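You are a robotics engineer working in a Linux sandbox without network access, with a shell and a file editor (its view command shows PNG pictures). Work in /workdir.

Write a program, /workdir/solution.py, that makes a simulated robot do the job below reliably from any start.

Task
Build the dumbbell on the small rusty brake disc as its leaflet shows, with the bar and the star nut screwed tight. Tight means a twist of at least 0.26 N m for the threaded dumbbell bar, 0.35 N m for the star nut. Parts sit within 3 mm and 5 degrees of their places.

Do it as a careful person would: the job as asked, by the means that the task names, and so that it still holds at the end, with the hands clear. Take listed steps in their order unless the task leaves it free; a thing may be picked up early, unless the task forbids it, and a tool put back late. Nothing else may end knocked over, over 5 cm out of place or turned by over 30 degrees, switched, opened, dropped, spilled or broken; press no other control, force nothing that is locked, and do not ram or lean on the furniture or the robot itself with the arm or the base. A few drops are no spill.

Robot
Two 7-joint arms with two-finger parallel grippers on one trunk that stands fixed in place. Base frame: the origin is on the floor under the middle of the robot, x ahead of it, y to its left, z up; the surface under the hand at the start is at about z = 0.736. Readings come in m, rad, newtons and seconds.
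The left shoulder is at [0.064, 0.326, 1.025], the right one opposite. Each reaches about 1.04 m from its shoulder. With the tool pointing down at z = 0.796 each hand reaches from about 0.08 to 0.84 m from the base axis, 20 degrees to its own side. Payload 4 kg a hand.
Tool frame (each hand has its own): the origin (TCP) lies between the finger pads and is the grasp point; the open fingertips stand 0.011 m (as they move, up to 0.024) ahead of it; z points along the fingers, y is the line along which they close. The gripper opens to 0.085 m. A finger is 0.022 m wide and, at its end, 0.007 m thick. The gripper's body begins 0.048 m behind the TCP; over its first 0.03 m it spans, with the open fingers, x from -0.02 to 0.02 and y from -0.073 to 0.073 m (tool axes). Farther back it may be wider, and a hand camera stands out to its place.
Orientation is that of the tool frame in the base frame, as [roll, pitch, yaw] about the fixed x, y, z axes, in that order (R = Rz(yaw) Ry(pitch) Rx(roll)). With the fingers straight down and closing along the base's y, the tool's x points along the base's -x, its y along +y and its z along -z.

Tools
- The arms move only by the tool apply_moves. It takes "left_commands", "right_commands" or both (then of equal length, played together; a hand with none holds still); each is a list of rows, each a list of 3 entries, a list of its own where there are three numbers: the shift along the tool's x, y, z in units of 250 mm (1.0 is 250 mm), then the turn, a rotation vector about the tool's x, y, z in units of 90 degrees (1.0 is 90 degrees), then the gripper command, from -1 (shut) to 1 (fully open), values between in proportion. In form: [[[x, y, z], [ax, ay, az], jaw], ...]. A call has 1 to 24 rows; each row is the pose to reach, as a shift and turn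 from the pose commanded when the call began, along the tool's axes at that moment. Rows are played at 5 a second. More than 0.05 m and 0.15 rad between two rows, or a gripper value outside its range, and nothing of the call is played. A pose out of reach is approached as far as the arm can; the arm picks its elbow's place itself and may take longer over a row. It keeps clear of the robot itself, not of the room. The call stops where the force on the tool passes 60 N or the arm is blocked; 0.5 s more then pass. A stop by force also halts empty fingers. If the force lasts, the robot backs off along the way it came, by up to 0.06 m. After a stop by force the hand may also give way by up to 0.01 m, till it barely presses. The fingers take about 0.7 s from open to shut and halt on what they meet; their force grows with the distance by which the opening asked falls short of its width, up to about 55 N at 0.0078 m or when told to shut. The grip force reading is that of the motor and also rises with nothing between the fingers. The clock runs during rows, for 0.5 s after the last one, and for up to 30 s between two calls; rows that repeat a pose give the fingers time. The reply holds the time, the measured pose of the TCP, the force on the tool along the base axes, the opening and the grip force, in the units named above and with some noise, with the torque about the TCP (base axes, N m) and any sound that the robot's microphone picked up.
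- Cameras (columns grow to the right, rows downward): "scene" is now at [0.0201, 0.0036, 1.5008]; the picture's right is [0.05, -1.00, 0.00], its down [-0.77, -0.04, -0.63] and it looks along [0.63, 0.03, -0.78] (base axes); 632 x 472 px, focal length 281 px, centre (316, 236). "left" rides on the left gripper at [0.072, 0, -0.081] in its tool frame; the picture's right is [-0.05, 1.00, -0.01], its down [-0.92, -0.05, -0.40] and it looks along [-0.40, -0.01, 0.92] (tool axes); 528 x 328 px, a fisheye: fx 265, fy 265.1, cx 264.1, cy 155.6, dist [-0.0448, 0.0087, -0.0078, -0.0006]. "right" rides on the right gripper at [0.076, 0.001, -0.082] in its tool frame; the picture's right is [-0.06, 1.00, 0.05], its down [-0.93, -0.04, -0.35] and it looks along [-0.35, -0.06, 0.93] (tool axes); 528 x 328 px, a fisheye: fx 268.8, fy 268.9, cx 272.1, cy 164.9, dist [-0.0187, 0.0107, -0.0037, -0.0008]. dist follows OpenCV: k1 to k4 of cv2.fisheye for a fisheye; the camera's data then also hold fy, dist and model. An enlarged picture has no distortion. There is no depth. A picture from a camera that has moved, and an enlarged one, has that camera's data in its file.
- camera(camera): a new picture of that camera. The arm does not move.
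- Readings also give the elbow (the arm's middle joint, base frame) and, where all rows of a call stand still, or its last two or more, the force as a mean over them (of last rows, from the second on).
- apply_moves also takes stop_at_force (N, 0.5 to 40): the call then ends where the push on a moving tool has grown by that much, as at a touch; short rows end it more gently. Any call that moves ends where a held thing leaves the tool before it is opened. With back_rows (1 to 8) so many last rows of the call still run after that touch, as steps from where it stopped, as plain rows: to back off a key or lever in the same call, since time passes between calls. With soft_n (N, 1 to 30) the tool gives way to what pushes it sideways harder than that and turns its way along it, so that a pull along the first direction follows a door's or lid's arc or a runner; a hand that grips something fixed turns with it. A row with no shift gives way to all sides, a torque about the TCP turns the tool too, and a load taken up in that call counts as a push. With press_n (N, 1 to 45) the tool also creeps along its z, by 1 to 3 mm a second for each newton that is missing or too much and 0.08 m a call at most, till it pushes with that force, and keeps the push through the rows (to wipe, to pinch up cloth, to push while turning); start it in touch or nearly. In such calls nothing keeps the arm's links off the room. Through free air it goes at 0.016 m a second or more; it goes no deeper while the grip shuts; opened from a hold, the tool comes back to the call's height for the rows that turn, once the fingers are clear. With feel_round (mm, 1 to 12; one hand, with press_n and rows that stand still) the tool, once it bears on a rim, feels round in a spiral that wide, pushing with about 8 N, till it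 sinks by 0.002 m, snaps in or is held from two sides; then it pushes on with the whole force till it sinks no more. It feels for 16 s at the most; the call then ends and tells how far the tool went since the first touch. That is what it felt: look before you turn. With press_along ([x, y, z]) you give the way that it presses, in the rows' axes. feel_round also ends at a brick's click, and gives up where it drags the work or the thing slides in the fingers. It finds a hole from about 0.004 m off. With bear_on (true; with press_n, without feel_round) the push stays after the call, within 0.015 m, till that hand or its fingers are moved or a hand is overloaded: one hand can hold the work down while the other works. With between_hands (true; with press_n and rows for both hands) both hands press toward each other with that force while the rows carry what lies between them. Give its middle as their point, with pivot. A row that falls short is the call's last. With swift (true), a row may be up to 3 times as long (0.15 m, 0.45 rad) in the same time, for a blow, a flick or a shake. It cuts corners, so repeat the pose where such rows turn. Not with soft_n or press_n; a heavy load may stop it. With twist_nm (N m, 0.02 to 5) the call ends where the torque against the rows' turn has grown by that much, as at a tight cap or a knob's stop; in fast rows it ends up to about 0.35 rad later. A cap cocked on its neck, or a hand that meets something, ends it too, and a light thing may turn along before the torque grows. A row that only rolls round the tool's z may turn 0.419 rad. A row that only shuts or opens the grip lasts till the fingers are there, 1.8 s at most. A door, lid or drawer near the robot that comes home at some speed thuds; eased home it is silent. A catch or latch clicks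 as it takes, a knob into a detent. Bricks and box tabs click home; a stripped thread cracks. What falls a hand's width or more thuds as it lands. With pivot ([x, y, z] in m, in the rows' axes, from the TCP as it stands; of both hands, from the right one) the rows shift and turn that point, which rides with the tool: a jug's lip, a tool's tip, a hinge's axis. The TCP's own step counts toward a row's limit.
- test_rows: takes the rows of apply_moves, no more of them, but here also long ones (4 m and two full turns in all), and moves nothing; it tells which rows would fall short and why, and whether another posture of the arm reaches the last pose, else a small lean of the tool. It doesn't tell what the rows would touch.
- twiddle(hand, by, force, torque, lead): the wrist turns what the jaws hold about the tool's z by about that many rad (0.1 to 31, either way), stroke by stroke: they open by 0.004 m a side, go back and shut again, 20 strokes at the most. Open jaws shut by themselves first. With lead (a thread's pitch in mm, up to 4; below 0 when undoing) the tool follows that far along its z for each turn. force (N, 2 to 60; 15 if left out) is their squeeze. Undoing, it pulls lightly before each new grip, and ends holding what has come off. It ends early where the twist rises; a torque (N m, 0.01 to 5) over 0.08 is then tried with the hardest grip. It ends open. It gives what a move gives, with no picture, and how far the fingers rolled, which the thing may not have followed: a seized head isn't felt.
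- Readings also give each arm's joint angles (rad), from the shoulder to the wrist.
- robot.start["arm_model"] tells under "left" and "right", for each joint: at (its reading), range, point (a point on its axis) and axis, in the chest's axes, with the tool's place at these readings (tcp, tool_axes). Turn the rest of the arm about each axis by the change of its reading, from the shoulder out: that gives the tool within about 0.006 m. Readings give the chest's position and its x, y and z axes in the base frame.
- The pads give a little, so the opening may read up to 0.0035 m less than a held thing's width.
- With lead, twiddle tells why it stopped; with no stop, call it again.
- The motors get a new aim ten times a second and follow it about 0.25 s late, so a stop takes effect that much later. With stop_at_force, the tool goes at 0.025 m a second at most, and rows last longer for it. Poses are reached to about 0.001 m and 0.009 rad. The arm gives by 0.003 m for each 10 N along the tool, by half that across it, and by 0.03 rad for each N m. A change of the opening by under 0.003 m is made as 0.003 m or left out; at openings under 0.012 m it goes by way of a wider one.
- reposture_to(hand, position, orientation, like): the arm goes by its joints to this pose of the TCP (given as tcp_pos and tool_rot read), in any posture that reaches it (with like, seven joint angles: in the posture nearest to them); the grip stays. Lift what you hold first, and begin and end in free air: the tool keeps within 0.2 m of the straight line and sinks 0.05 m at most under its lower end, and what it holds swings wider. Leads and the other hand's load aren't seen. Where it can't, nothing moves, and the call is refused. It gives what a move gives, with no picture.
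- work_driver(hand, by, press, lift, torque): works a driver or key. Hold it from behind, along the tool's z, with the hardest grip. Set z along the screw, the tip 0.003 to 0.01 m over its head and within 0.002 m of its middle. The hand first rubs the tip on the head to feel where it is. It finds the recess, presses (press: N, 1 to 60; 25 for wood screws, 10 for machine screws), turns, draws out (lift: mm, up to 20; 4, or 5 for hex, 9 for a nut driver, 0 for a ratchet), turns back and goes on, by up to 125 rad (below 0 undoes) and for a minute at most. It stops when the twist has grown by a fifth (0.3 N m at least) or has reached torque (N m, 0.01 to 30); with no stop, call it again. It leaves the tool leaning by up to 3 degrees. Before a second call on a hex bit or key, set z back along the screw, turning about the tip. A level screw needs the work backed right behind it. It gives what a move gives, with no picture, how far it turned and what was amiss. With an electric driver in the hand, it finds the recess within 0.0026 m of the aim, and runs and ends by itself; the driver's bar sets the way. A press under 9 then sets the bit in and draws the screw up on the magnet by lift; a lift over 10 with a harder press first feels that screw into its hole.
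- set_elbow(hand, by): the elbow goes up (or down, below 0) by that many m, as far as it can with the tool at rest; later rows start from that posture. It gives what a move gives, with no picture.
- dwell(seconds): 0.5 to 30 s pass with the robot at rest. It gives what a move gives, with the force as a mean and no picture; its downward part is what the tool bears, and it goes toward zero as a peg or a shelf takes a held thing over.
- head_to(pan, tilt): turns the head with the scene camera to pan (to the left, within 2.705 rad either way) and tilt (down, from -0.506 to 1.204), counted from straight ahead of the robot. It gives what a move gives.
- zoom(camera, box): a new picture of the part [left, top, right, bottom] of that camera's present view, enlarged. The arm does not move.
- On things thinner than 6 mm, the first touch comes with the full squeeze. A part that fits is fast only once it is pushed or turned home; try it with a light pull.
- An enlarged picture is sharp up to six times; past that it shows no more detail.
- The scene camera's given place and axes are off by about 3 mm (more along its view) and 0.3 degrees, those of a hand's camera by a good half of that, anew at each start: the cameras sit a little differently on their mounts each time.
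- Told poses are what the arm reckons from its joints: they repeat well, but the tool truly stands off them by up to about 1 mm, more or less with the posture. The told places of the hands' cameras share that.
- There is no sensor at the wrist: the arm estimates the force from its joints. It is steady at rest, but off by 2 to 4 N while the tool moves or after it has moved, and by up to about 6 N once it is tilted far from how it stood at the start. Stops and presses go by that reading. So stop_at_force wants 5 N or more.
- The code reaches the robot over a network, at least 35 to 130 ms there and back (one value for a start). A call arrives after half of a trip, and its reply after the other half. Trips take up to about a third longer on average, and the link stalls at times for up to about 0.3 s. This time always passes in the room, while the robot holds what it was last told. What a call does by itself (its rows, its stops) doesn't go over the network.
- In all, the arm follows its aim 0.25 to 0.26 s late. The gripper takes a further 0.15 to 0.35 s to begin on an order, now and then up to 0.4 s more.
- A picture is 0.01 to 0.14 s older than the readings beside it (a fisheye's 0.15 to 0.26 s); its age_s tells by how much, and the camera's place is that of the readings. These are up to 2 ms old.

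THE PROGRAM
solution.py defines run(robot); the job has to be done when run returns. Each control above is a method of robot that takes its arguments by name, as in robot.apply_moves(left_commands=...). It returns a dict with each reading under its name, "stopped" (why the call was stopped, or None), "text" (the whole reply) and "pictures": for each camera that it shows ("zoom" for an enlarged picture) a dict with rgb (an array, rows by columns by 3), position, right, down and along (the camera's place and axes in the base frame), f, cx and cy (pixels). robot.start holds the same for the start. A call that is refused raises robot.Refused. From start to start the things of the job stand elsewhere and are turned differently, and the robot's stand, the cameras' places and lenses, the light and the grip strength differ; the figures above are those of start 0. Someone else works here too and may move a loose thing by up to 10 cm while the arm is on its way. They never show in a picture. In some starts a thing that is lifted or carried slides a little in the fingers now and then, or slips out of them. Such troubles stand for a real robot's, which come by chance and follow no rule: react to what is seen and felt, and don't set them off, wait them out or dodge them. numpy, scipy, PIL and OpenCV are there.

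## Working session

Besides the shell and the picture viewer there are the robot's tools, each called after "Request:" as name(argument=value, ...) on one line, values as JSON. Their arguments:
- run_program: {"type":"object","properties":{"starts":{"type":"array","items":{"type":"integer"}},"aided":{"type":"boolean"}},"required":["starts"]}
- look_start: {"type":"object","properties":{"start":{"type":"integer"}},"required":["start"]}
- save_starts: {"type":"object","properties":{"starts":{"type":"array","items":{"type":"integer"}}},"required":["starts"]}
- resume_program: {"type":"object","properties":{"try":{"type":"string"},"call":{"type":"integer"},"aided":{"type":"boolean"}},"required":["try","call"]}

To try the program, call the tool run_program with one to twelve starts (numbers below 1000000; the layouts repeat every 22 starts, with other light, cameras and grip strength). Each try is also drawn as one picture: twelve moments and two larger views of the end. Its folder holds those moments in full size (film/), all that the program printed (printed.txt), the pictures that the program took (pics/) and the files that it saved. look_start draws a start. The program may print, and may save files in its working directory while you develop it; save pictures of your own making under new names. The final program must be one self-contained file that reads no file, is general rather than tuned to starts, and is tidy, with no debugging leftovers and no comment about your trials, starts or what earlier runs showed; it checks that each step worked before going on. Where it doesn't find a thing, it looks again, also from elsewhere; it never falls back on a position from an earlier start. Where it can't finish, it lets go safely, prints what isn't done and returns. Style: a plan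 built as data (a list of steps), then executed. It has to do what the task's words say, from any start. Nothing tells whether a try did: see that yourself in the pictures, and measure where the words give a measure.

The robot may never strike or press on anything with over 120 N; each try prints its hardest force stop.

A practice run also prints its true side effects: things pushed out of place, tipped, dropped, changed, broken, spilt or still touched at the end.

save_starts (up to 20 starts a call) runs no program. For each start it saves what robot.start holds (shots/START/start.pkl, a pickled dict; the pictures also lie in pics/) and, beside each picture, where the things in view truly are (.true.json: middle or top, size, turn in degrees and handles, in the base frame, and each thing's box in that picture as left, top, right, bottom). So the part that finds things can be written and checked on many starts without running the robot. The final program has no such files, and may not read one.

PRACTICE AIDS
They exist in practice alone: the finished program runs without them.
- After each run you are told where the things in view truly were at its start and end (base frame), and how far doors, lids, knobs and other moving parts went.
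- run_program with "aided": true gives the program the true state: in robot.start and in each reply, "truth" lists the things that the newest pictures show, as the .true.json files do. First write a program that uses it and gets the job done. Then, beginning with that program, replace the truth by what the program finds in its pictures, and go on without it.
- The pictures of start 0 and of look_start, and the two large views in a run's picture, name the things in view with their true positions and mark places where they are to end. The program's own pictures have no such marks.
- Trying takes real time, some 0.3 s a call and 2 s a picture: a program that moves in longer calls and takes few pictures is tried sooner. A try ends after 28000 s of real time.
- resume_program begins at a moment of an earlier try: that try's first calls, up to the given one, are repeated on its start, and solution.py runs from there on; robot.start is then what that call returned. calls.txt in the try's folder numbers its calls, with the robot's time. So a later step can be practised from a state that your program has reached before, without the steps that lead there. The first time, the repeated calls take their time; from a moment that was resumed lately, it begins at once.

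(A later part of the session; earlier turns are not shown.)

Request:
run_program(starts=[2,7,8,10,22,23,25,26,27,28,31,33], aided=true)

```text
start 2: the program ran to its end; ended at 626 s after 358 calls; force stops 0; side effects: none; picture: runs/020_start2/film.png
truly, at the start (base frame, m): rusty dumbbell disc middle [0.51, 0.062, 0.756], turned -90.0 degrees; timing sprocket middle [0.478, -0.074, 0.753], turned -89.0 degrees; hand guard middle [0.69, -0.075, 0.747], turned -93.0 degrees; dumbbell grip middle [0.587, -0.115, 0.795], turned -98.0 degrees; hand guard middle [0.686, -0.226, 0.747], turned -84.0 degrees; timing sprocket middle [0.363, -0.063, 0.753], turned -100.0 degrees; grey dumbbell disc middle [0.454, 0.302, 0.767], turned -118.0 degrees; thick brass washer middle [0.59, -0.192, 0.745], turned -96.0 degrees; threaded dumbbell bar middle [0.666, 0.23, 0.894], turned 51.0 degrees; star nut middle [0.609, 0.377, 0.751], turned -98.0 degrees; bar block middle [0.666, 0.23, 0.756], turned -126.0 degrees
truly, at the end (base frame, m): rusty dumbbell disc middle [0.511, 0.066, 0.756], turned -90.0 degrees; timing sprocket middle [0.447, -0.016, 0.772], turned -62.0 degrees; hand guard middle [0.511, 0.065, 0.796], turned -88.0 degrees; dumbbell grip middle [0.512, 0.066, 0.856], turned -79.0 degrees; hand guard middle [0.511, 0.066, 0.917], turned -110.0 degrees; timing sprocket middle [0.511, 0.066, 0.777], turned -111.0 degrees; grey dumbbell disc middle [0.454, 0.302, 0.767], turned -118.0 degrees; thick brass washer middle [0.59, -0.192, 0.745], turned -96.0 degrees; threaded dumbbell bar middle [0.511, 0.066, 0.882], turned 28.0 degrees; star nut middle [0.609, 0.377, 0.751], turned -98.0 degrees; long steel sleeve middle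 [0.577, 0.489, 0.76], turned -41.0 degrees; white spacer middle [0.444, 0.495, 0.745], turned -119.0 degrees; black heat shield middle [0.647, -0.538, 0.762], turned -123.0 degrees; black pulley wheel middle [0.578, 0.571, 0.75], turned -123.0 degrees; red insulator middle [0.62, -0.58, 0.761], turned -123.0 degrees; bar block middle [0.666, 0.23, 0.756], turned -126.0 degrees
fit sprocket: the right hand did not get there (stopped in row 8 (right hand): the held thing left the tool; the commanded pose is now the measured one)
fit guard: the left hand did not get there (stopped in row 4 (left hand): the held thing left the tool; the commanded pose is now the measured one)
fit sprocket: the sprocket is not where it was expected
fit sprocket: the sprocket is not where it was expected
fit sprocket: the sprocket is not where it was expected
fit sprocket: the sprocket is not where it was expected
Not done: fit sprocket, fit grey disc, fit washer, fit star nut, screw star nut

start 7: the program did not end by itself; ended at 20196 s after 24701 calls; force stops 0; side effects: db top is still touched; db bar is still touched; picture: runs/020_start7/film.png
truly, at the start (base frame, m): rusty dumbbell disc middle [0.593, -0.045, 0.762], turned -79.0 degrees; timing sprocket middle [0.438, -0.025, 0.759], turned -87.0 degrees; hand guard middle [0.583, -0.222, 0.753], turned -100.0 degrees; dumbbell grip middle [0.486, -0.138, 0.797], turned -110.0 degrees; hand guard middle [0.688, -0.296, 0.753], turned -73.0 degrees; timing sprocket middle [0.469, -0.23, 0.759], turned -125.0 degrees; grey dumbbell disc middle [0.524, 0.163, 0.771], turned -116.0 degrees; thick brass washer middle [0.486, -0.343, 0.752], turned -96.0 degrees; threaded dumbbell bar middle [0.679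, 0.179, 0.888], turned -69.0 degrees; star nut middle [0.773, 0.271, 0.757], turned -66.0 degrees; bar block middle [0.679, 0.179, 0.762], turned -103.0 degrees; white spacer middle [0.507, 0.441, 0.751], turned -106.0 degrees; black pulley wheel middle [0.625, 0.443, 0.757], turned -147.0 degrees; long steel sleeve middle [0.754, 0.393, 0.767], turned -66.0 degrees
truly, at the end (base frame, m): rusty dumbbell disc middle [0.562, -0.125, 0.77], turned -84.0 degrees; timing sprocket middle [0.438, -0.025, 0.759], turned -87.0 degrees; hand guard middle [0.583, -0.222, 0.753], turned -100.0 degrees; dumbbell grip middle [0.468, -0.143, 0.797], turned -113.0 degrees; hand guard middle [0.688, -0.296, 0.753], turned -73.0 degrees; timing sprocket middle [0.469, -0.23, 0.759], turned -125.0 degrees; grey dumbbell disc middle [0.523, 0.163, 0.771], turned -117.0 degrees; thick brass washer middle [0.486, -0.343, 0.752], turned -96.0 degrees; threaded dumbbell bar middle [0.553, -0.139, 0.887], turned 90.0 degrees; star nut middle [0.773, 0.271, 0.757], turned -66.0 degrees; bar block middle [0.678, 0.18, 0.762], turned -103.0 degrees; dumbbell leaflet middle [0.914, -0.108, 0.883], turned -94.0 degrees; long steel sleeve middle [0.754, 0.393, 0.767], turned -66.0 degrees; black pulley wheel middle [0.625, 0.443, 0.757], turned -147.0 degrees; white spacer middle [0.507, 0.441, 0.751], turned -106.0 degrees
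screw bar: the bar tip is not where it was expected

start 8: the program ran to its end; ended at 875 s after 489 calls; force stops 0; side effects: none; picture: runs/020_start8/film.png
truly, at the start (base frame, m): rusty dumbbell disc middle [0.505, 0.002, 0.754], turned -103.0 degrees; timing sprocket middle [0.499, -0.172, 0.751], turned -98.0 degrees; hand guard middle [0.673, -0.213, 0.745], turned -83.0 degrees; dumbbell grip middle [0.671, -0.094, 0.789], turned -79.0 degrees; hand guard middle [0.576, -0.272, 0.745], turned -102.0 degrees; timing sprocket middle [0.432, -0.223, 0.751], turned -114.0 degrees; grey dumbbell disc middle [0.528, 0.183, 0.763], turned -90.0 degrees; thick brass washer middle [0.543, -0.333, 0.744], turned -73.0 degrees; threaded dumbbell bar middle [0.705, 0.115, 0.88], turned 37.0 degrees; star nut middle [0.758, 0.286, 0.749], turned -140.0 degrees; bar block middle [0.705, 0.115, 0.754], turned -110.0 degrees; long steel sleeve middle [0.606, 0.402, 0.758], turned -138.0 degrees; white spacer middle [0.494, 0.439, 0.744], turned -140.0 degrees; white spacer middle [0.531, 0.53, 0.744], turned -85.0 degrees; black pulley wheel middle [0.632, 0.514, 0.748], turned -53.0 degrees
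truly, at the end (base frame, m): rusty dumbbell disc middle [0.504, 0.0, 0.754], turned -108.0 degrees; timing sprocket middle [0.504, 0.001, 0.918], turned -74.0 degrees; hand guard middle [0.504, 0.001, 0.901], turned -60.0 degrees; dumbbell grip middle [0.505, 0.0, 0.846], turned -66.0 degrees; hand guard middle [0.505, 0.001, 0.79], turned -78.0 degrees; timing sprocket middle [0.505, 0.001, 0.773], turned -100.0 degrees; grey dumbbell disc middle [0.504, 0.001, 0.945], turned -106.0 degrees; thick brass washer middle [0.504, 0.0, 0.973], turned -28.0 degrees; threaded dumbbell bar middle [0.504, 0.0, 0.869], turned 178.0 degrees; star nut middle [0.628, 0.224, 0.749], turned 38.0 degrees; white spacer middle [0.494, 0.439, 0.744], turned -140.0 degrees; long steel sleeve middle [0.606, 0.402, 0.758], turned -138.0 degrees; white spacer middle [0.531, 0.53, 0.744], turned -85.0 degrees
fit grey disc: the left hand did not get there (stopped in row 7 (left hand): the held thing left the tool; the commanded pose is now the measured one)
fit star nut: the left hand did not get there (stopped in row 5 (left hand): the held thing left the tool; the commanded pose is now the measured one)
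fit star nut: the left hand did not get there (stopped in row 8 (left hand): the held thing left the tool; the commanded pose is now the measured one)
fit star nut: the left hand did not get there (stopped in row 8 (left hand): the held thing left the tool; the commanded pose is now the measured one)
fit star nut: the left hand did not get there (stopped in row 4 (left hand): the held thing left the tool; the commanded pose is now the measured one)
Not done: fit star nut, screw star nut

start 10: the program ran to its end; ended at 924 s after 484 calls; force stops 0; side effects: none; picture: runs/020_start10/film.png
truly, at the start (base frame, m): rusty dumbbell disc middle [0.535, 0.071, 0.746], turned -94.0 degrees; timing sprocket middle [0.649, 0.377, 0.743], turned -88.0 degrees; hand guard middle [0.658, -0.143, 0.737], turned -103.0 degrees; dumbbell grip middle [0.612, -0.101, 0.783], turned -77.0 degrees; hand guard middle [0.659, -0.269, 0.737], turned -50.0 degrees; timing sprocket middle [0.387, -0.145, 0.743], turned -90.0 degrees; grey dumbbell disc middle [0.505, 0.257, 0.756], turned -64.0 degrees; thick brass washer middle [0.475, -0.225, 0.735], turned -92.0 degrees; threaded dumbbell bar middle [0.647, 0.239, 0.877], turned 10.0 degrees; star nut middle [0.406, -0.023, 0.741], turned -55.0 degrees; bar block middle [0.647, 0.239, 0.746], turned -97.0 degrees; white spacer middle [0.421, 0.514, 0.735], turned -147.0 degrees
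truly, at the end (base frame, m): rusty dumbbell disc middle [0.533, 0.074, 0.746], turned -101.0 degrees; timing sprocket middle [0.534, 0.073, 0.917], turned -124.0 degrees; hand guard middle [0.533, 0.074, 0.899], turned -76.0 degrees; dumbbell grip middle [0.534, 0.074, 0.841], turned -60.0 degrees; hand guard middle [0.533, 0.074, 0.784], turned 34.0 degrees; timing sprocket middle [0.533, 0.074, 0.766], turned -114.0 degrees; grey dumbbell disc middle [0.533, 0.074, 0.945], turned -73.0 degrees; thick brass washer middle [0.533, 0.073, 0.974], turned -80.0 degrees; threaded dumbbell bar middle [0.533, 0.074, 0.866], turned -130.0 degrees; star nut middle [0.533, 0.074, 0.988], turned 17.0 degrees; white spacer middle [0.421, 0.514, 0.735], turned -147.0 degrees; black heat shield middle [0.616, -0.554, 0.751], turned -83.0 degrees; white gas diffuser middle [0.664, -0.549, 0.754], turned -83.0 degrees
The dumbbell is built, with the bar and the star nut tight.

start 22: the program ran to its end; ended at 549 s after 282 calls; force stops 0; side effects: none; picture: runs/020_start22/film.png
truly, at the start (base frame, m): rusty dumbbell disc middle [0.542, 0.055, 0.752], turned -78.0 degrees; timing sprocket middle [0.454, -0.088, 0.748], turned -90.0 degrees; hand guard middle [0.608, -0.125, 0.742], turned -83.0 degrees; dumbbell grip middle [0.743, 0.052, 0.791], turned -135.0 degrees; hand guard middle [0.455, -0.279, 0.742], turned -58.0 degrees; timing sprocket middle [0.425, -0.199, 0.748], turned -64.0 degrees; grey dumbbell disc middle [0.48, 0.278, 0.762], turned -119.0 degrees; thick brass washer middle [0.705, -0.238, 0.741], turned -68.0 degrees; threaded dumbbell bar middle [0.706, 0.248, 0.891], turned 31.0 degrees; star nut middle [0.735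, 0.349, 0.746], turned -105.0 degrees
truly, at the end (base frame, m): rusty dumbbell disc middle [0.544, 0.056, 0.752], turned -80.0 degrees; timing sprocket middle [0.454, -0.088, 0.748], turned -90.0 degrees; hand guard middle [0.608, -0.125, 0.742], turned -83.0 degrees; dumbbell grip middle [0.658, -0.09, 0.752], turned 35.0 degrees; hand guard middle [0.543, 0.056, 0.792], turned -31.0 degrees; timing sprocket middle [0.544, 0.056, 0.773], turned -81.0 degrees; grey dumbbell disc middle [0.48, 0.278, 0.762], turned -119.0 degrees; thick brass washer middle [0.705, -0.238, 0.741], turned -68.0 degrees; threaded dumbbell bar middle [0.544, 0.056, 0.879], turned 138.0 degrees; star nut middle [0.735, 0.349, 0.746], turned -105.0 degrees; white spacer middle [0.455, 0.492, 0.74], turned -69.0 degrees; white spacer middle [0.442, 0.57, 0.74], turned -110.0 degrees
fit grip: the left hand did not get there (stopped in row 8 (left hand): the held thing left the tool; the commanded pose is now the measured one)
fit grip: the grip is not where it was expected
fit grip: the grip is not to be seen
fit grip: the grip is not to be seen
Not done: fit grip, fit guard, fit sprocket, fit grey disc, fit washer, fit star nut, screw star nut

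start 23: the program ran to its end; ended at 871 s after 441 calls; force stops 0; side effects: none; picture: runs/020_start23/film.png
truly, at the start (base frame, m): rusty dumbbell disc middle [0.568, 0.025, 0.756], turned -92.0 degrees; timing sprocket middle [0.4, -0.057, 0.753], turned -143.0 degrees; hand guard middle [0.713, -0.19, 0.748], turned -93.0 degrees; dumbbell grip middle [0.609, -0.109, 0.791], turned -116.0 degrees; hand guard middle [0.621, -0.262, 0.748], turned -75.0 degrees; timing sprocket middle [0.488, -0.235, 0.753], turned -104.0 degrees; grey dumbbell disc middle [0.534, 0.241, 0.766], turned -96.0 degrees; thick brass washer middle [0.511, -0.332, 0.747], turned -57.0 degrees; threaded dumbbell bar middle [0.722, 0.135, 0.879], turned -159.0 degrees; star nut middle [0.753, 0.275, 0.752], turned -91.0 degrees; white spacer middle [0.504, 0.449, 0.747], turned -81.0 degrees; bar block middle [0.722, 0.135, 0.756], turned -122.0 degrees; black pulley wheel middle [0.589, 0.48, 0.752], turned -107.0 degrees; long steel sleeve middle [0.687, 0.465, 0.761], turned -120.0 degrees; white spacer middle [0.543, 0.545, 0.747], turned -61.0 degrees
truly, at the end (base frame, m): rusty dumbbell disc middle [0.568, 0.025, 0.756], turned -96.0 degrees; timing sprocket middle [0.568, 0.026, 0.775], turned -173.0 degrees; hand guard middle [0.568, 0.026, 0.791], turned -114.0 degrees; dumbbell grip middle [0.568, 0.026, 0.846], turned -103.0 degrees; hand guard middle [0.568, 0.026, 0.9], turned -23.0 degrees; timing sprocket middle [0.568, 0.026, 0.916], turned -102.0 degrees; grey dumbbell disc middle [0.568, 0.026, 0.942], turned -107.0 degrees; thick brass washer middle [0.568, 0.026, 0.969], turned -34.0 degrees; threaded dumbbell bar middle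 [0.568, 0.025, 0.869], turned -33.0 degrees; star nut middle [0.568, 0.025, 0.983], turned -47.0 degrees; white spacer middle [0.504, 0.449, 0.747], turned -81.0 degrees; black pulley wheel middle [0.589, 0.48, 0.752], turned -107.0 degrees
The dumbbell is built, with the bar and the star nut tight.

start 25: the program ran to its end; ended at 851 s after 428 calls; force stops 0; side effects: none; picture: runs/020_start25/film.png
truly, at the start (base frame, m): rusty dumbbell disc middle [0.564, 0.028, 0.755], turned -95.0 degrees; timing sprocket middle [0.514, -0.124, 0.752], turned -71.0 degrees; hand guard middle [0.712, -0.137, 0.746], turned -92.0 degrees; dumbbell grip middle [0.72, -0.022, 0.796], turned -46.0 degrees; hand guard middle [0.702, -0.284, 0.746], turned -101.0 degrees; timing sprocket middle [0.431, -0.108, 0.752], turned -65.0 degrees; grey dumbbell disc middle [0.503, 0.265, 0.766], turned -92.0 degrees; thick brass washer middle [0.485, -0.224, 0.744], turned -117.0 degrees; threaded dumbbell bar middle [0.718, 0.127, 0.898], turned 50.0 degrees; star nut middle [0.711, 0.315, 0.75], turned -89.0 degrees
truly, at the end (base frame, m): rusty dumbbell disc middle [0.564, 0.028, 0.755], turned -95.0 degrees; timing sprocket middle [0.565, 0.029, 0.942], turned -68.0 degrees; hand guard middle [0.565, 0.029, 0.796], turned -75.0 degrees; dumbbell grip middle [0.564, 0.029, 0.859], turned -42.0 degrees; hand guard middle [0.564, 0.028, 0.923], turned -139.0 degrees; timing sprocket middle [0.565, 0.028, 0.777], turned -80.0 degrees; grey dumbbell disc middle [0.564, 0.029, 0.972], turned -112.0 degrees; thick brass washer middle [0.564, 0.029, 1.004], turned -115.0 degrees; threaded dumbbell bar middle [0.564, 0.028, 0.887], turned -23.0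 degrees; star nut middle [0.564, 0.028, 1.019], turned 82.0 degrees; white spacer middle [0.524, 0.478, 0.744], turned -108.0 degrees; white spacer middle [0.498, 0.519, 0.744], turned -77.0 degrees; black heat shield middle [0.572, -0.59, 0.76], turned -90.0 degrees; white gas diffuser middle [0.621, -0.59, 0.762], turned -90.0 degrees
The dumbbell is built, with the bar and the star nut tight.

start 26: the program ran to its end; ended at 189 s after 112 calls; force stops 0; side effects: none; picture: runs/020_start26/film.png
truly, at the start (base frame, m): rusty dumbbell disc middle [0.566, 0.038, 0.756], turned -62.0 degrees; timing sprocket middle [0.545, -0.123, 0.753], turned -73.0 degrees; hand guard middle [0.738, -0.121, 0.748], turned -98.0 degrees; dumbbell grip middle [0.684, -0.092, 0.791], turned -81.0 degrees; hand guard middle [0.754, -0.234, 0.748], turned -78.0 degrees; timing sprocket middle [0.532, -0.212, 0.753], turned -92.0 degrees; grey dumbbell disc middle [0.533, 0.218, 0.765], turned -87.0 degrees; thick brass washer middle [0.444, -0.197, 0.746], turned -95.0 degrees; threaded dumbbell bar middle [0.767, 0.059, 0.88], turned -72.0 degrees; star nut middle [0.582, 0.378, 0.751], turned -87.0 degrees
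truly, at the end (base frame, m): rusty dumbbell disc middle [0.566, 0.04, 0.756], turned -62.0 degrees; timing sprocket middle [0.545, -0.123, 0.753], turned -73.0 degrees; hand guard middle [0.738, -0.121, 0.748], turned -98.0 degrees; dumbbell grip middle [0.684, -0.092, 0.791], turned -81.0 degrees; hand guard middle [0.754, -0.234, 0.748], turned -78.0 degrees; timing sprocket middle [0.532, -0.212, 0.753], turned -92.0 degrees; grey dumbbell disc middle [0.533, 0.218, 0.765], turned -87.0 degrees; thick brass washer middle [0.444, -0.197, 0.746], turned -95.0 degrees; threaded dumbbell bar middle [0.767, 0.059, 0.88], turned -72.0 degrees; star nut middle [0.582, 0.378, 0.751], turned -87.0 degrees; white spacer middle [0.426, 0.527, 0.746], turned -138.0 degrees; black pulley wheel middle [0.499, 0.533, 0.751], turned -47.0 degrees
fit bar: the bar tip is not where it was expected
fit bar: the bar tip is not where it was expected
fit bar: the bar tip is not where it was expected
fit bar: the bar tip is not where it was expected
Not done: fit bar, screw bar, fit sprocket, fit guard, fit grip, fit guard, fit sprocket, fit grey disc, fit washer, fit star nut, screw star nut

start 27: the program ran to its end; ended at 885 s after 485 calls; force stops 0; side effects: none; picture: runs/020_start27/film.png
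truly, at the start (base frame, m): rusty dumbbell disc middle [0.546, 0.033, 0.756], turned -88.0 degrees; timing sprocket middle [0.496, -0.115, 0.753], turned -83.0 degrees; hand guard middle [0.672, -0.162, 0.747], turned -118.0 degrees; dumbbell grip middle [0.681, -0.048, 0.793], turned -81.0 degrees; hand guard middle [0.583, -0.316, 0.747], turned -71.0 degrees; timing sprocket middle [0.411, -0.174, 0.753], turned -40.0 degrees; grey dumbbell disc middle [0.452, 0.236, 0.766], turned -120.0 degrees; thick brass washer middle [0.475, -0.28, 0.745], turned -61.0 degrees; threaded dumbbell bar middle [0.72, 0.081, 0.888], turned 14.0 degrees; star nut middle [0.67, 0.245, 0.751], turned -75.0 degrees; bar block middle [0.72, 0.081, 0.756], turned -50.0 degrees; black heat shield middle [0.525, -0.582, 0.761], turned -89.0 degrees; white gas diffuser middle [0.575, -0.582, 0.764], turned -89.0 degrees
truly, at the end (base frame, m): rusty dumbbell disc middle [0.546, 0.034, 0.756], turned -88.0 degrees; timing sprocket middle [0.546, 0.035, 0.928], turned -69.0 degrees; hand guard middle [0.547, 0.034, 0.794], turned -94.0 degrees; dumbbell grip middle [0.546, 0.034, 0.852], turned -69.0 degrees; hand guard middle [0.547, 0.034, 0.91], turned -81.0 degrees; timing sprocket middle [0.546, 0.033, 0.776], turned -41.0 degrees; grey dumbbell disc middle [0.546, 0.034, 0.956], turned -129.0 degrees; thick brass washer middle [0.546, 0.034, 0.986], turned -52.0 degrees; threaded dumbbell bar middle [0.546, 0.034, 0.877], turned -157.0 degrees; star nut middle [0.546, 0.034, 1.0], turned 169.0 degrees; white spacer middle [0.461, 0.531, 0.745], turned -146.0 degrees; white gas diffuser middle [0.575, -0.582, 0.764], turned -89.0 degrees; black heat shield middle [0.525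, -0.582, 0.761], turned -89.0 degrees; gas nozzle middle [0.624, -0.63, 0.794], turned -89.0 degrees; white spacer middle [0.532, 0.525, 0.745], turned -43.0 degrees; brass thumb nut middle [0.482, 0.574, 0.748], turned -37.0 degrees
fit bar: the rusty disc has been moved
fit grey disc: the grey disc is not where it was expected
The dumbbell is built, with the bar and the star nut tight.

start 28: the program ran to its end; ended at 897 s after 471 calls; force stops 0; side effects: none; picture: runs/020_start28/film.png
truly, at the start (base frame, m): rusty dumbbell disc middle [0.513, 0.021, 0.759], turned -78.0 degrees; timing sprocket middle [0.486, -0.143, 0.756], turned -91.0 degrees; hand guard middle [0.704, -0.177, 0.75], turned -127.0 degrees; dumbbell grip middle [0.602, -0.114, 0.797], turned -130.0 degrees; hand guard middle [0.573, -0.27, 0.75], turned -110.0 degrees; timing sprocket middle [0.439, -0.233, 0.756], turned -83.0 degrees; grey dumbbell disc middle [0.503, 0.252, 0.769], turned -77.0 degrees; thick brass washer middle [0.393, -0.178, 0.748], turned -88.0 degrees; threaded dumbbell bar middle [0.73, 0.053, 0.892], turned 61.0 degrees; star nut middle [0.719, 0.209, 0.754], turned -79.0 degrees; white spacer middle [0.488, 0.472, 0.748], turned -66.0 degrees; bar block middle [0.73, 0.053, 0.759], turned -127.0 degrees; white spacer middle [0.519, 0.548, 0.748], turned -141.0 degrees; black pulley wheel middle [0.667, 0.526, 0.753], turned -101.0 degrees; long steel sleeve middle [0.738, 0.49, 0.764], turned -75.0 degrees
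truly, at the end (base frame, m): rusty dumbbell disc middle [0.518, 0.024, 0.759], turned -84.0 degrees; timing sprocket middle [0.517, 0.025, 0.933], turned -145.0 degrees; hand guard middle [0.518, 0.025, 0.915], turned -103.0 degrees; dumbbell grip middle [0.518, 0.024, 0.856], turned -116.0 degrees; hand guard middle [0.518, 0.025, 0.797], turned -56.0 degrees; timing sprocket middle [0.518, 0.025, 0.779], turned -98.0 degrees; grey dumbbell disc middle [0.517, 0.025, 0.962], turned -94.0 degrees; thick brass washer middle [0.518, 0.024, 0.991], turned -88.0 degrees; threaded dumbbell bar middle [0.518, 0.024, 0.881], turned 87.0 degrees; star nut middle [0.518, 0.024, 1.006], turned -122.0 degrees; white spacer middle [0.488, 0.472, 0.748], turned -66.0 degrees; black heat shield middle [0.56, -0.585, 0.764], turned -101.0 degrees; white gas diffuser middle [0.606, -0.595, 0.766], turned -100.0 degrees; white spacer middle [0.519, 0.548, 0.748], turned -141.0 degrees
The dumbbell is built, with the bar and the star nut tight.

start 31: the program ran to its end; ended at 8843 s after 10818 calls; force stops 0; side effects: db bar is still touched; picture: runs/020_start31/film.png
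truly, at the start (base frame, m): rusty dumbbell disc middle [0.587, -0.012, 0.745], turned -76.0 degrees; timing sprocket middle [0.469, -0.151, 0.743], turned -104.0 degrees; hand guard middle [0.78, -0.219, 0.737], turned -59.0 degrees; dumbbell grip middle [0.71, -0.178, 0.782], turned -80.0 degrees; hand guard middle [0.646, -0.268, 0.737], turned -58.0 degrees; timing sprocket middle [0.557, -0.173, 0.743], turned -96.0 degrees; grey dumbbell disc middle [0.468, 0.179, 0.755], turned -71.0 degrees; thick brass washer middle [0.698, -0.385, 0.735], turned -53.0 degrees; threaded dumbbell bar middle [0.76, -0.019, 0.873], turned 151.0 degrees; star nut middle [0.659, 0.249, 0.741], turned -70.0 degrees; white spacer middle [0.464, 0.356, 0.736], turned -93.0 degrees
truly, at the end (base frame, m): rusty dumbbell disc middle [0.539, -0.069, 0.759], turned -115.0 degrees; timing sprocket middle [0.466, -0.154, 0.743], turned -106.0 degrees; hand guard middle [0.78, -0.219, 0.737], turned -59.0 degrees; dumbbell grip middle [0.71, -0.178, 0.782], turned -80.0 degrees; hand guard middle [0.646, -0.268, 0.737], turned -58.0 degrees; timing sprocket middle [0.557, -0.173, 0.743], turned -96.0 degrees; grey dumbbell disc middle [0.468, 0.179, 0.755], turned -71.0 degrees; thick brass washer middle [0.698, -0.385, 0.735], turned -53.0 degrees; threaded dumbbell bar middle [0.518, -0.087, 0.873], turned -110.0 degrees; star nut middle [0.659, 0.249, 0.741], turned -70.0 degrees; bar block middle [0.758, -0.018, 0.745], turned -77.0 degrees; white spacer middle [0.432, 0.441, 0.736], turned -41.0 degrees; white spacer middle [0.464, 0.356, 0.736], turned -93.0 degrees; black pulley wheel middle [0.535, 0.415, 0.74], turned -50.0 degrees; brass thumb nut middle [0.335, 0.52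, 0.738], turned -48.0 degrees; long steel sleeve middle [0.61, 0.397, 0.751], turned -45.0 degrees
screw bar: the bar tip is not where it was expected
screw bar: the bar tip is not where it was expected
screw bar: the left hand did not get there (it fell short)
screw bar: the right hand did not get there (it fell short)
Not done: screw bar, fit sprocket, fit guard, fit grip, fit guard, fit sprocket, fit grey disc, fit washer, fit star nut, screw star nut

start 33: the program ran to its end; ended at 871 s after 444 calls; force stops 0; side effects: none; picture: runs/020_start33/film.png
truly, at the start (base frame, m): rusty dumbbell disc middle [0.558, 0.022, 0.75], turned -89.0 degrees; timing sprocket middle [0.526, -0.141, 0.747], turned -90.0 degrees; hand guard middle [0.637, -0.17, 0.74], turned -117.0 degrees; dumbbell grip middle [0.727, -0.001, 0.789], turned -84.0 degrees; hand guard middle [0.725, -0.274, 0.74], turned -90.0 degrees; timing sprocket middle [0.425, -0.135, 0.747], turned -98.0 degrees; grey dumbbell disc middle [0.542, 0.23, 0.76], turned -76.0 degrees; thick brass washer middle [0.553, -0.303, 0.739], turned -68.0 degrees; threaded dumbbell bar middle [0.755, 0.107, 0.89], turned -24.0 degrees; star nut middle [0.766, 0.339, 0.744], turned -96.0 degrees
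truly, at the end (base frame, m): rusty dumbbell disc middle [0.56, 0.022, 0.75], turned -90.0 degrees; timing sprocket middle [0.561, 0.022, 0.933], turned -79.0 degrees; hand guard middle [0.561, 0.023, 0.914], turned -66.0 degrees; dumbbell grip middle [0.56, 0.022, 0.852], turned -95.0 degrees; hand guard middle [0.561, 0.022, 0.79], turned 2.0 degrees; timing sprocket middle [0.561, 0.023, 0.771], turned -93.0 degrees; grey dumbbell disc middle [0.56, 0.023, 0.963], turned -89.0 degrees; thick brass washer middle [0.56, 0.023, 0.994], turned -83.0 degrees; threaded dumbbell bar middle [0.56, 0.022, 0.879], turned 117.0 degrees; star nut middle [0.56, 0.022, 1.009], turned 46.0 degrees; white spacer middle [0.53, 0.468, 0.738], turned -100.0 degrees; black heat shield middle [0.563, -0.584, 0.755], turned -91.0 degrees; white gas diffuser middle [0.613, -0.585, 0.758], turned -91.0 degrees
The dumbbell is built, with the bar and the star nut tight.
```

```bash
cd /workdir; cat > lr.sh <<'E'
#!/bin/bash
awk -v a=$2 -v b=$3 '$1>=a && $1<=b' /workdir/runs/$1/log.txt | grep -v SPOT | sed "s/ tilt 0//; s/ lean 0.0//; s/stopped in row/STOP/; s/ ([a-z]* hand)//; s/, / /g; s/  */ /g; s/{'twist_nm': \([0-9.]*\)}/t\1/; s/{'stop_at_force': \([0-9]*\)}/f\1/; s/ q \[[^]]* \([-0-9.]*\)\]/ q7 \1/; s/\.0\//\//g" | cut -c1-${4:-140}
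E
chmod +x lr.sh; ./lr.sh 020_start7 62 95
```

```text
62 FIT survey head rim m 0.61 moved [1.0 -1.4 0.0] err [1.4 0.8 0.5] yaw -79.0
62 FIT find head grey disc m 0.61 moved [-1.5 -0.6 0.0] err [-1.5 0.4 0.5] yaw -116.0
62 FIT find head grey disc m 0.10 moved [0.6 0.0 0.0] err [-211.4 317.0 0.5] yaw -116.0
62 FIT find head grey disc m 0.07 moved [-3.1 6.3 0.0] err [-207.1 383.3 0.5] yaw -116.0
62 FIT find head grip m 0.76 moved [10.6 -1.3 0.0] err [0.6 0.7 0.5] yaw -110.0
62 FIT find head grip m 0.22 moved [-21.6 2.6 0.0] err [-91.6 116.6 0.5] yaw -110.0
62 FIT find head grip m 0.22 moved [-25.2 14.6 0.0] err [-63.2 -67.4 0.5] yaw -110.0
62 FIT find head grip m 0.08 moved [1.9 12.1 0.0] err [-160.1 554.1 0.5] yaw -110.0
63 mv l 128.0 2 [0.5296 0.3897 1.1505] -0.801 F [-0.6 1.4 -0.4] Mz 0.28 w 0.0 56.3 rel -79/347/26.0 q7 -1.3 
64 mv l 130.9 8 [0.5814 0.1064 1.0752] -1.466 F [-0.7 1.5 1.2] Mz 0.38 w 0.0 55.6 rel -79/347/26.0 q7 -1.3 
65 mv l 132.7 6 [0.5811 0.1053 0.8477] -1.468 F [-3.1 2.7 2.3] Mz 0.67 w 0.0 56.1 rel -79/347/26.0 q7 -0.8 
66 mv l 134.9 4 [0.5869 0.0352 0.8205] -1.47 F [-2.6 3.7 0.7] Mz 0.54 w 0.0 56.2 rel -79/347/26.0 q7 -0.7 
67 mv l 137.9 12 {'press_n': 25 'bear_on': True} [0.5878 0.0356 0.7982] -1.477 F [-6.9 5.6 25.6] Mz 0.52 w 0.0 56.3 rel -79/347/26.0 q7 -0.7
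68 mv r 139.5 2 [0.419 -0.3895 1.1501] 0.003 F [-0.4 -0.2 -1.4] Mz 0.12 w 0.0348 0.0 rel -79/347/26.0 q7 0.1 
69 mv r 142.3 7 [0.5177 -0.1456 1.0778] 0.379 F [-1.7 -0.9 -1.5] Mz -0.01 w 0.0348 0.0 rel -79/347/26.0 q7 -0.2 
70 mv r 144.4 4 [0.5431 -0.0724 1.0566] 0.501 F [-0.4 -0.3 -1.3] Mz -0.07 w 0.0348 0.0 rel -79/347/26.0 q7 -0.2 
71 FIT sight hand bar tip m 0.58 moved [-1.2 -2.1 -1.0] err [0.3 -0.3 -1.6] yaw -92.0
72 mv r 146.3 4 [0.5952 -0.0479 1.0298] 0.501 F [-1.1 -0.5 0.3] Mz -0.01 w 0.0348 0.1 rel -79/347/26.0 q7 -0.2 
73 mv r 149.0 2 f10 [0.5958 -0.0468 0.9833] 0.501 F [-0.2 0.3 -0.2] Mz -0.22 w 0.0348 0.0 rel -79/347/26.0 q7 -0.2 
74 mv r 150.2 3 [0.5954 -0.0478 0.9821] 0.501 F [-1.1 0.2 -1.3] Mz -0.09 w 0.0348 0.1 rel -79/347/26.0 q7 -0.2 
75 mv r 152.7 6 [0.5947 -0.0476 0.9818] 2.498 F [0.7 0.4 -1.0] Mz 0.0 w 0.0348 0.0 rel -79/347/26.0 q7 1.6 
76 mv r 154.3 2 [0.5953 -0.0471 0.9824] 2.496 F [0.8 1.6 -0.2] Mz 0.0 w 0.0189 69.8 rel -79/347/26.0 q7 1.6 
77 mv r 159.0 15 t0.5 [0.5953 -0.0465 0.981] -1.689 F [-1.4 3.1 -0.2] Mz 0.05 w 0.0189 69.6 rel -80/108/266.0 q7 -1.8 
78 mv r 161.7 23 t0.5 [0.5957 -0.0474 0.9806] 3.126 F [1.9 1.3 0.7] Mz -0.13 w 0.0189 69.3 rel -80/24/350.0 q7 -3.1 
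79 mv r 162.8 18 t0.5 [0.5951 -0.0483 0.9807] 3.112 F [4.9 1.4 0.3] Mz -0.14 w 0.0189 70.3 rel -81/24/351.0 q7 -3.1 
80 mv r 163.6 18 t0.5 [0.5945 -0.049 0.9807] 3.105 F [4.8 2.8 0.7] Mz 0.01 w 0.0189 69.5 rel -82/25/351.0 q7 -3.1 
81 mv r 164.4 18 t0.5 [0.5943 -0.0493 0.9807] 3.103 F [5.7 4.0 2.3] Mz -0.01 w 0.0189 69.4 rel -82/25/351.0 q7 -3.1 
82 mv r 165.3 18 t0.5 [0.5943 -0.0493 0.9807] 3.096 F [5.9 4.3 3.0] Mz -0.04 w 0.0189 69.9 rel -82/24/352.0 q7 -3.1 
83 mv r 166.1 18 t0.5 [0.5935 -0.0503 0.9807] 3.087 F [5.8 4.1 3.4] Mz -0.03 w 0.0189 69.3 rel -83/25/352.0 q7 -3.1 
84 mv r 166.9 18 t0.5 [0.5933 -0.0505 0.9807] 3.082 F [8.6 4.9 3.3] Mz 0.0 w 0.0189 70.1 rel -83/24/353.0 q7 -3.1 
85 mv r 167.7 18 t0.5 [0.5931 -0.0507 0.9807] 3.082 F [9.1 6.9 4.9] Mz -0.01 w 0.0189 70.0 rel -83/24/353.0 q7 -3.1 
86 mv r 168.5 18 t0.5 [0.5926 -0.0515 0.9808] 3.075 F [9.5 7.0 4.8] Mz -0.01 w 0.0189 69.7 rel -84/25/353.0 q7 -3.1 
87 mv r 169.4 18 t0.5 [0.5917 -0.0519 0.9807] 3.068 F [8.7 7.1 4.3] Mz -0.05 w 0.0189 69.5 rel -84/25/353.0 q7 -3.1 
88 mv r 170.3 18 t0.5 [0.5913 -0.0521 0.9808] 3.063 F [9.8 7.9 5.9] Mz -0.03 w 0.0189 69.9 rel -84/24/354.0 q7 -3.1 
89 mv r 171.1 17 t0.5 [0.5904 -0.0529 0.981] 3.058 F [10.0 8.2 4.5] Mz -0.03 w 0.0189 69.8 rel -85/25/354.0 q7 -3.1 
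90 mv r 171.9 17 t0.5 [0.5895 -0.0535 0.9813] 3.051 F [10.1 7.7 5.1] Mz 0.06 w 0.0189 69.8 rel -85/25/354.0 q7 -3.1 
91 mv r 172.7 17 t0.5 [0.5893 -0.0536 0.9814] 3.047 F [11.3 8.2 6.8] Mz 0.06 w 0.0189 69.9 rel -85/24/355.0 q7 -3.1 
92 mv r 173.5 17 t0.5 [0.5887 -0.0537 0.9811] 3.045 F [10.8 9.5 7.0] Mz 0.07 w 0.0189 69.9 rel -85/24/355.0 q7 -3.1 
93 mv r 174.3 17 t0.5 [0.5883 -0.054 0.9812] 3.033 F [9.6 10.9 7.5] Mz 0.01 w 0.0189 70.0 rel -85/24/355.0 q7 -3.1 
94 mv r 175.1 17 t0.5 [0.5878 -0.0552 0.9814] 3.03 F [9.5 10.4 9.5] Mz 0.1 w 0.0189 69.9 rel -85/24/355.0 q7 -3.1 
95 mv r 175.9 17 t0.5 [0.5873 -0.0555 0.9815] 3.026 F [10.8 11.2 8.6] Mz 0.13 w 0.0189 69.6 rel -85/23/356.0 q7 -3.1 
```

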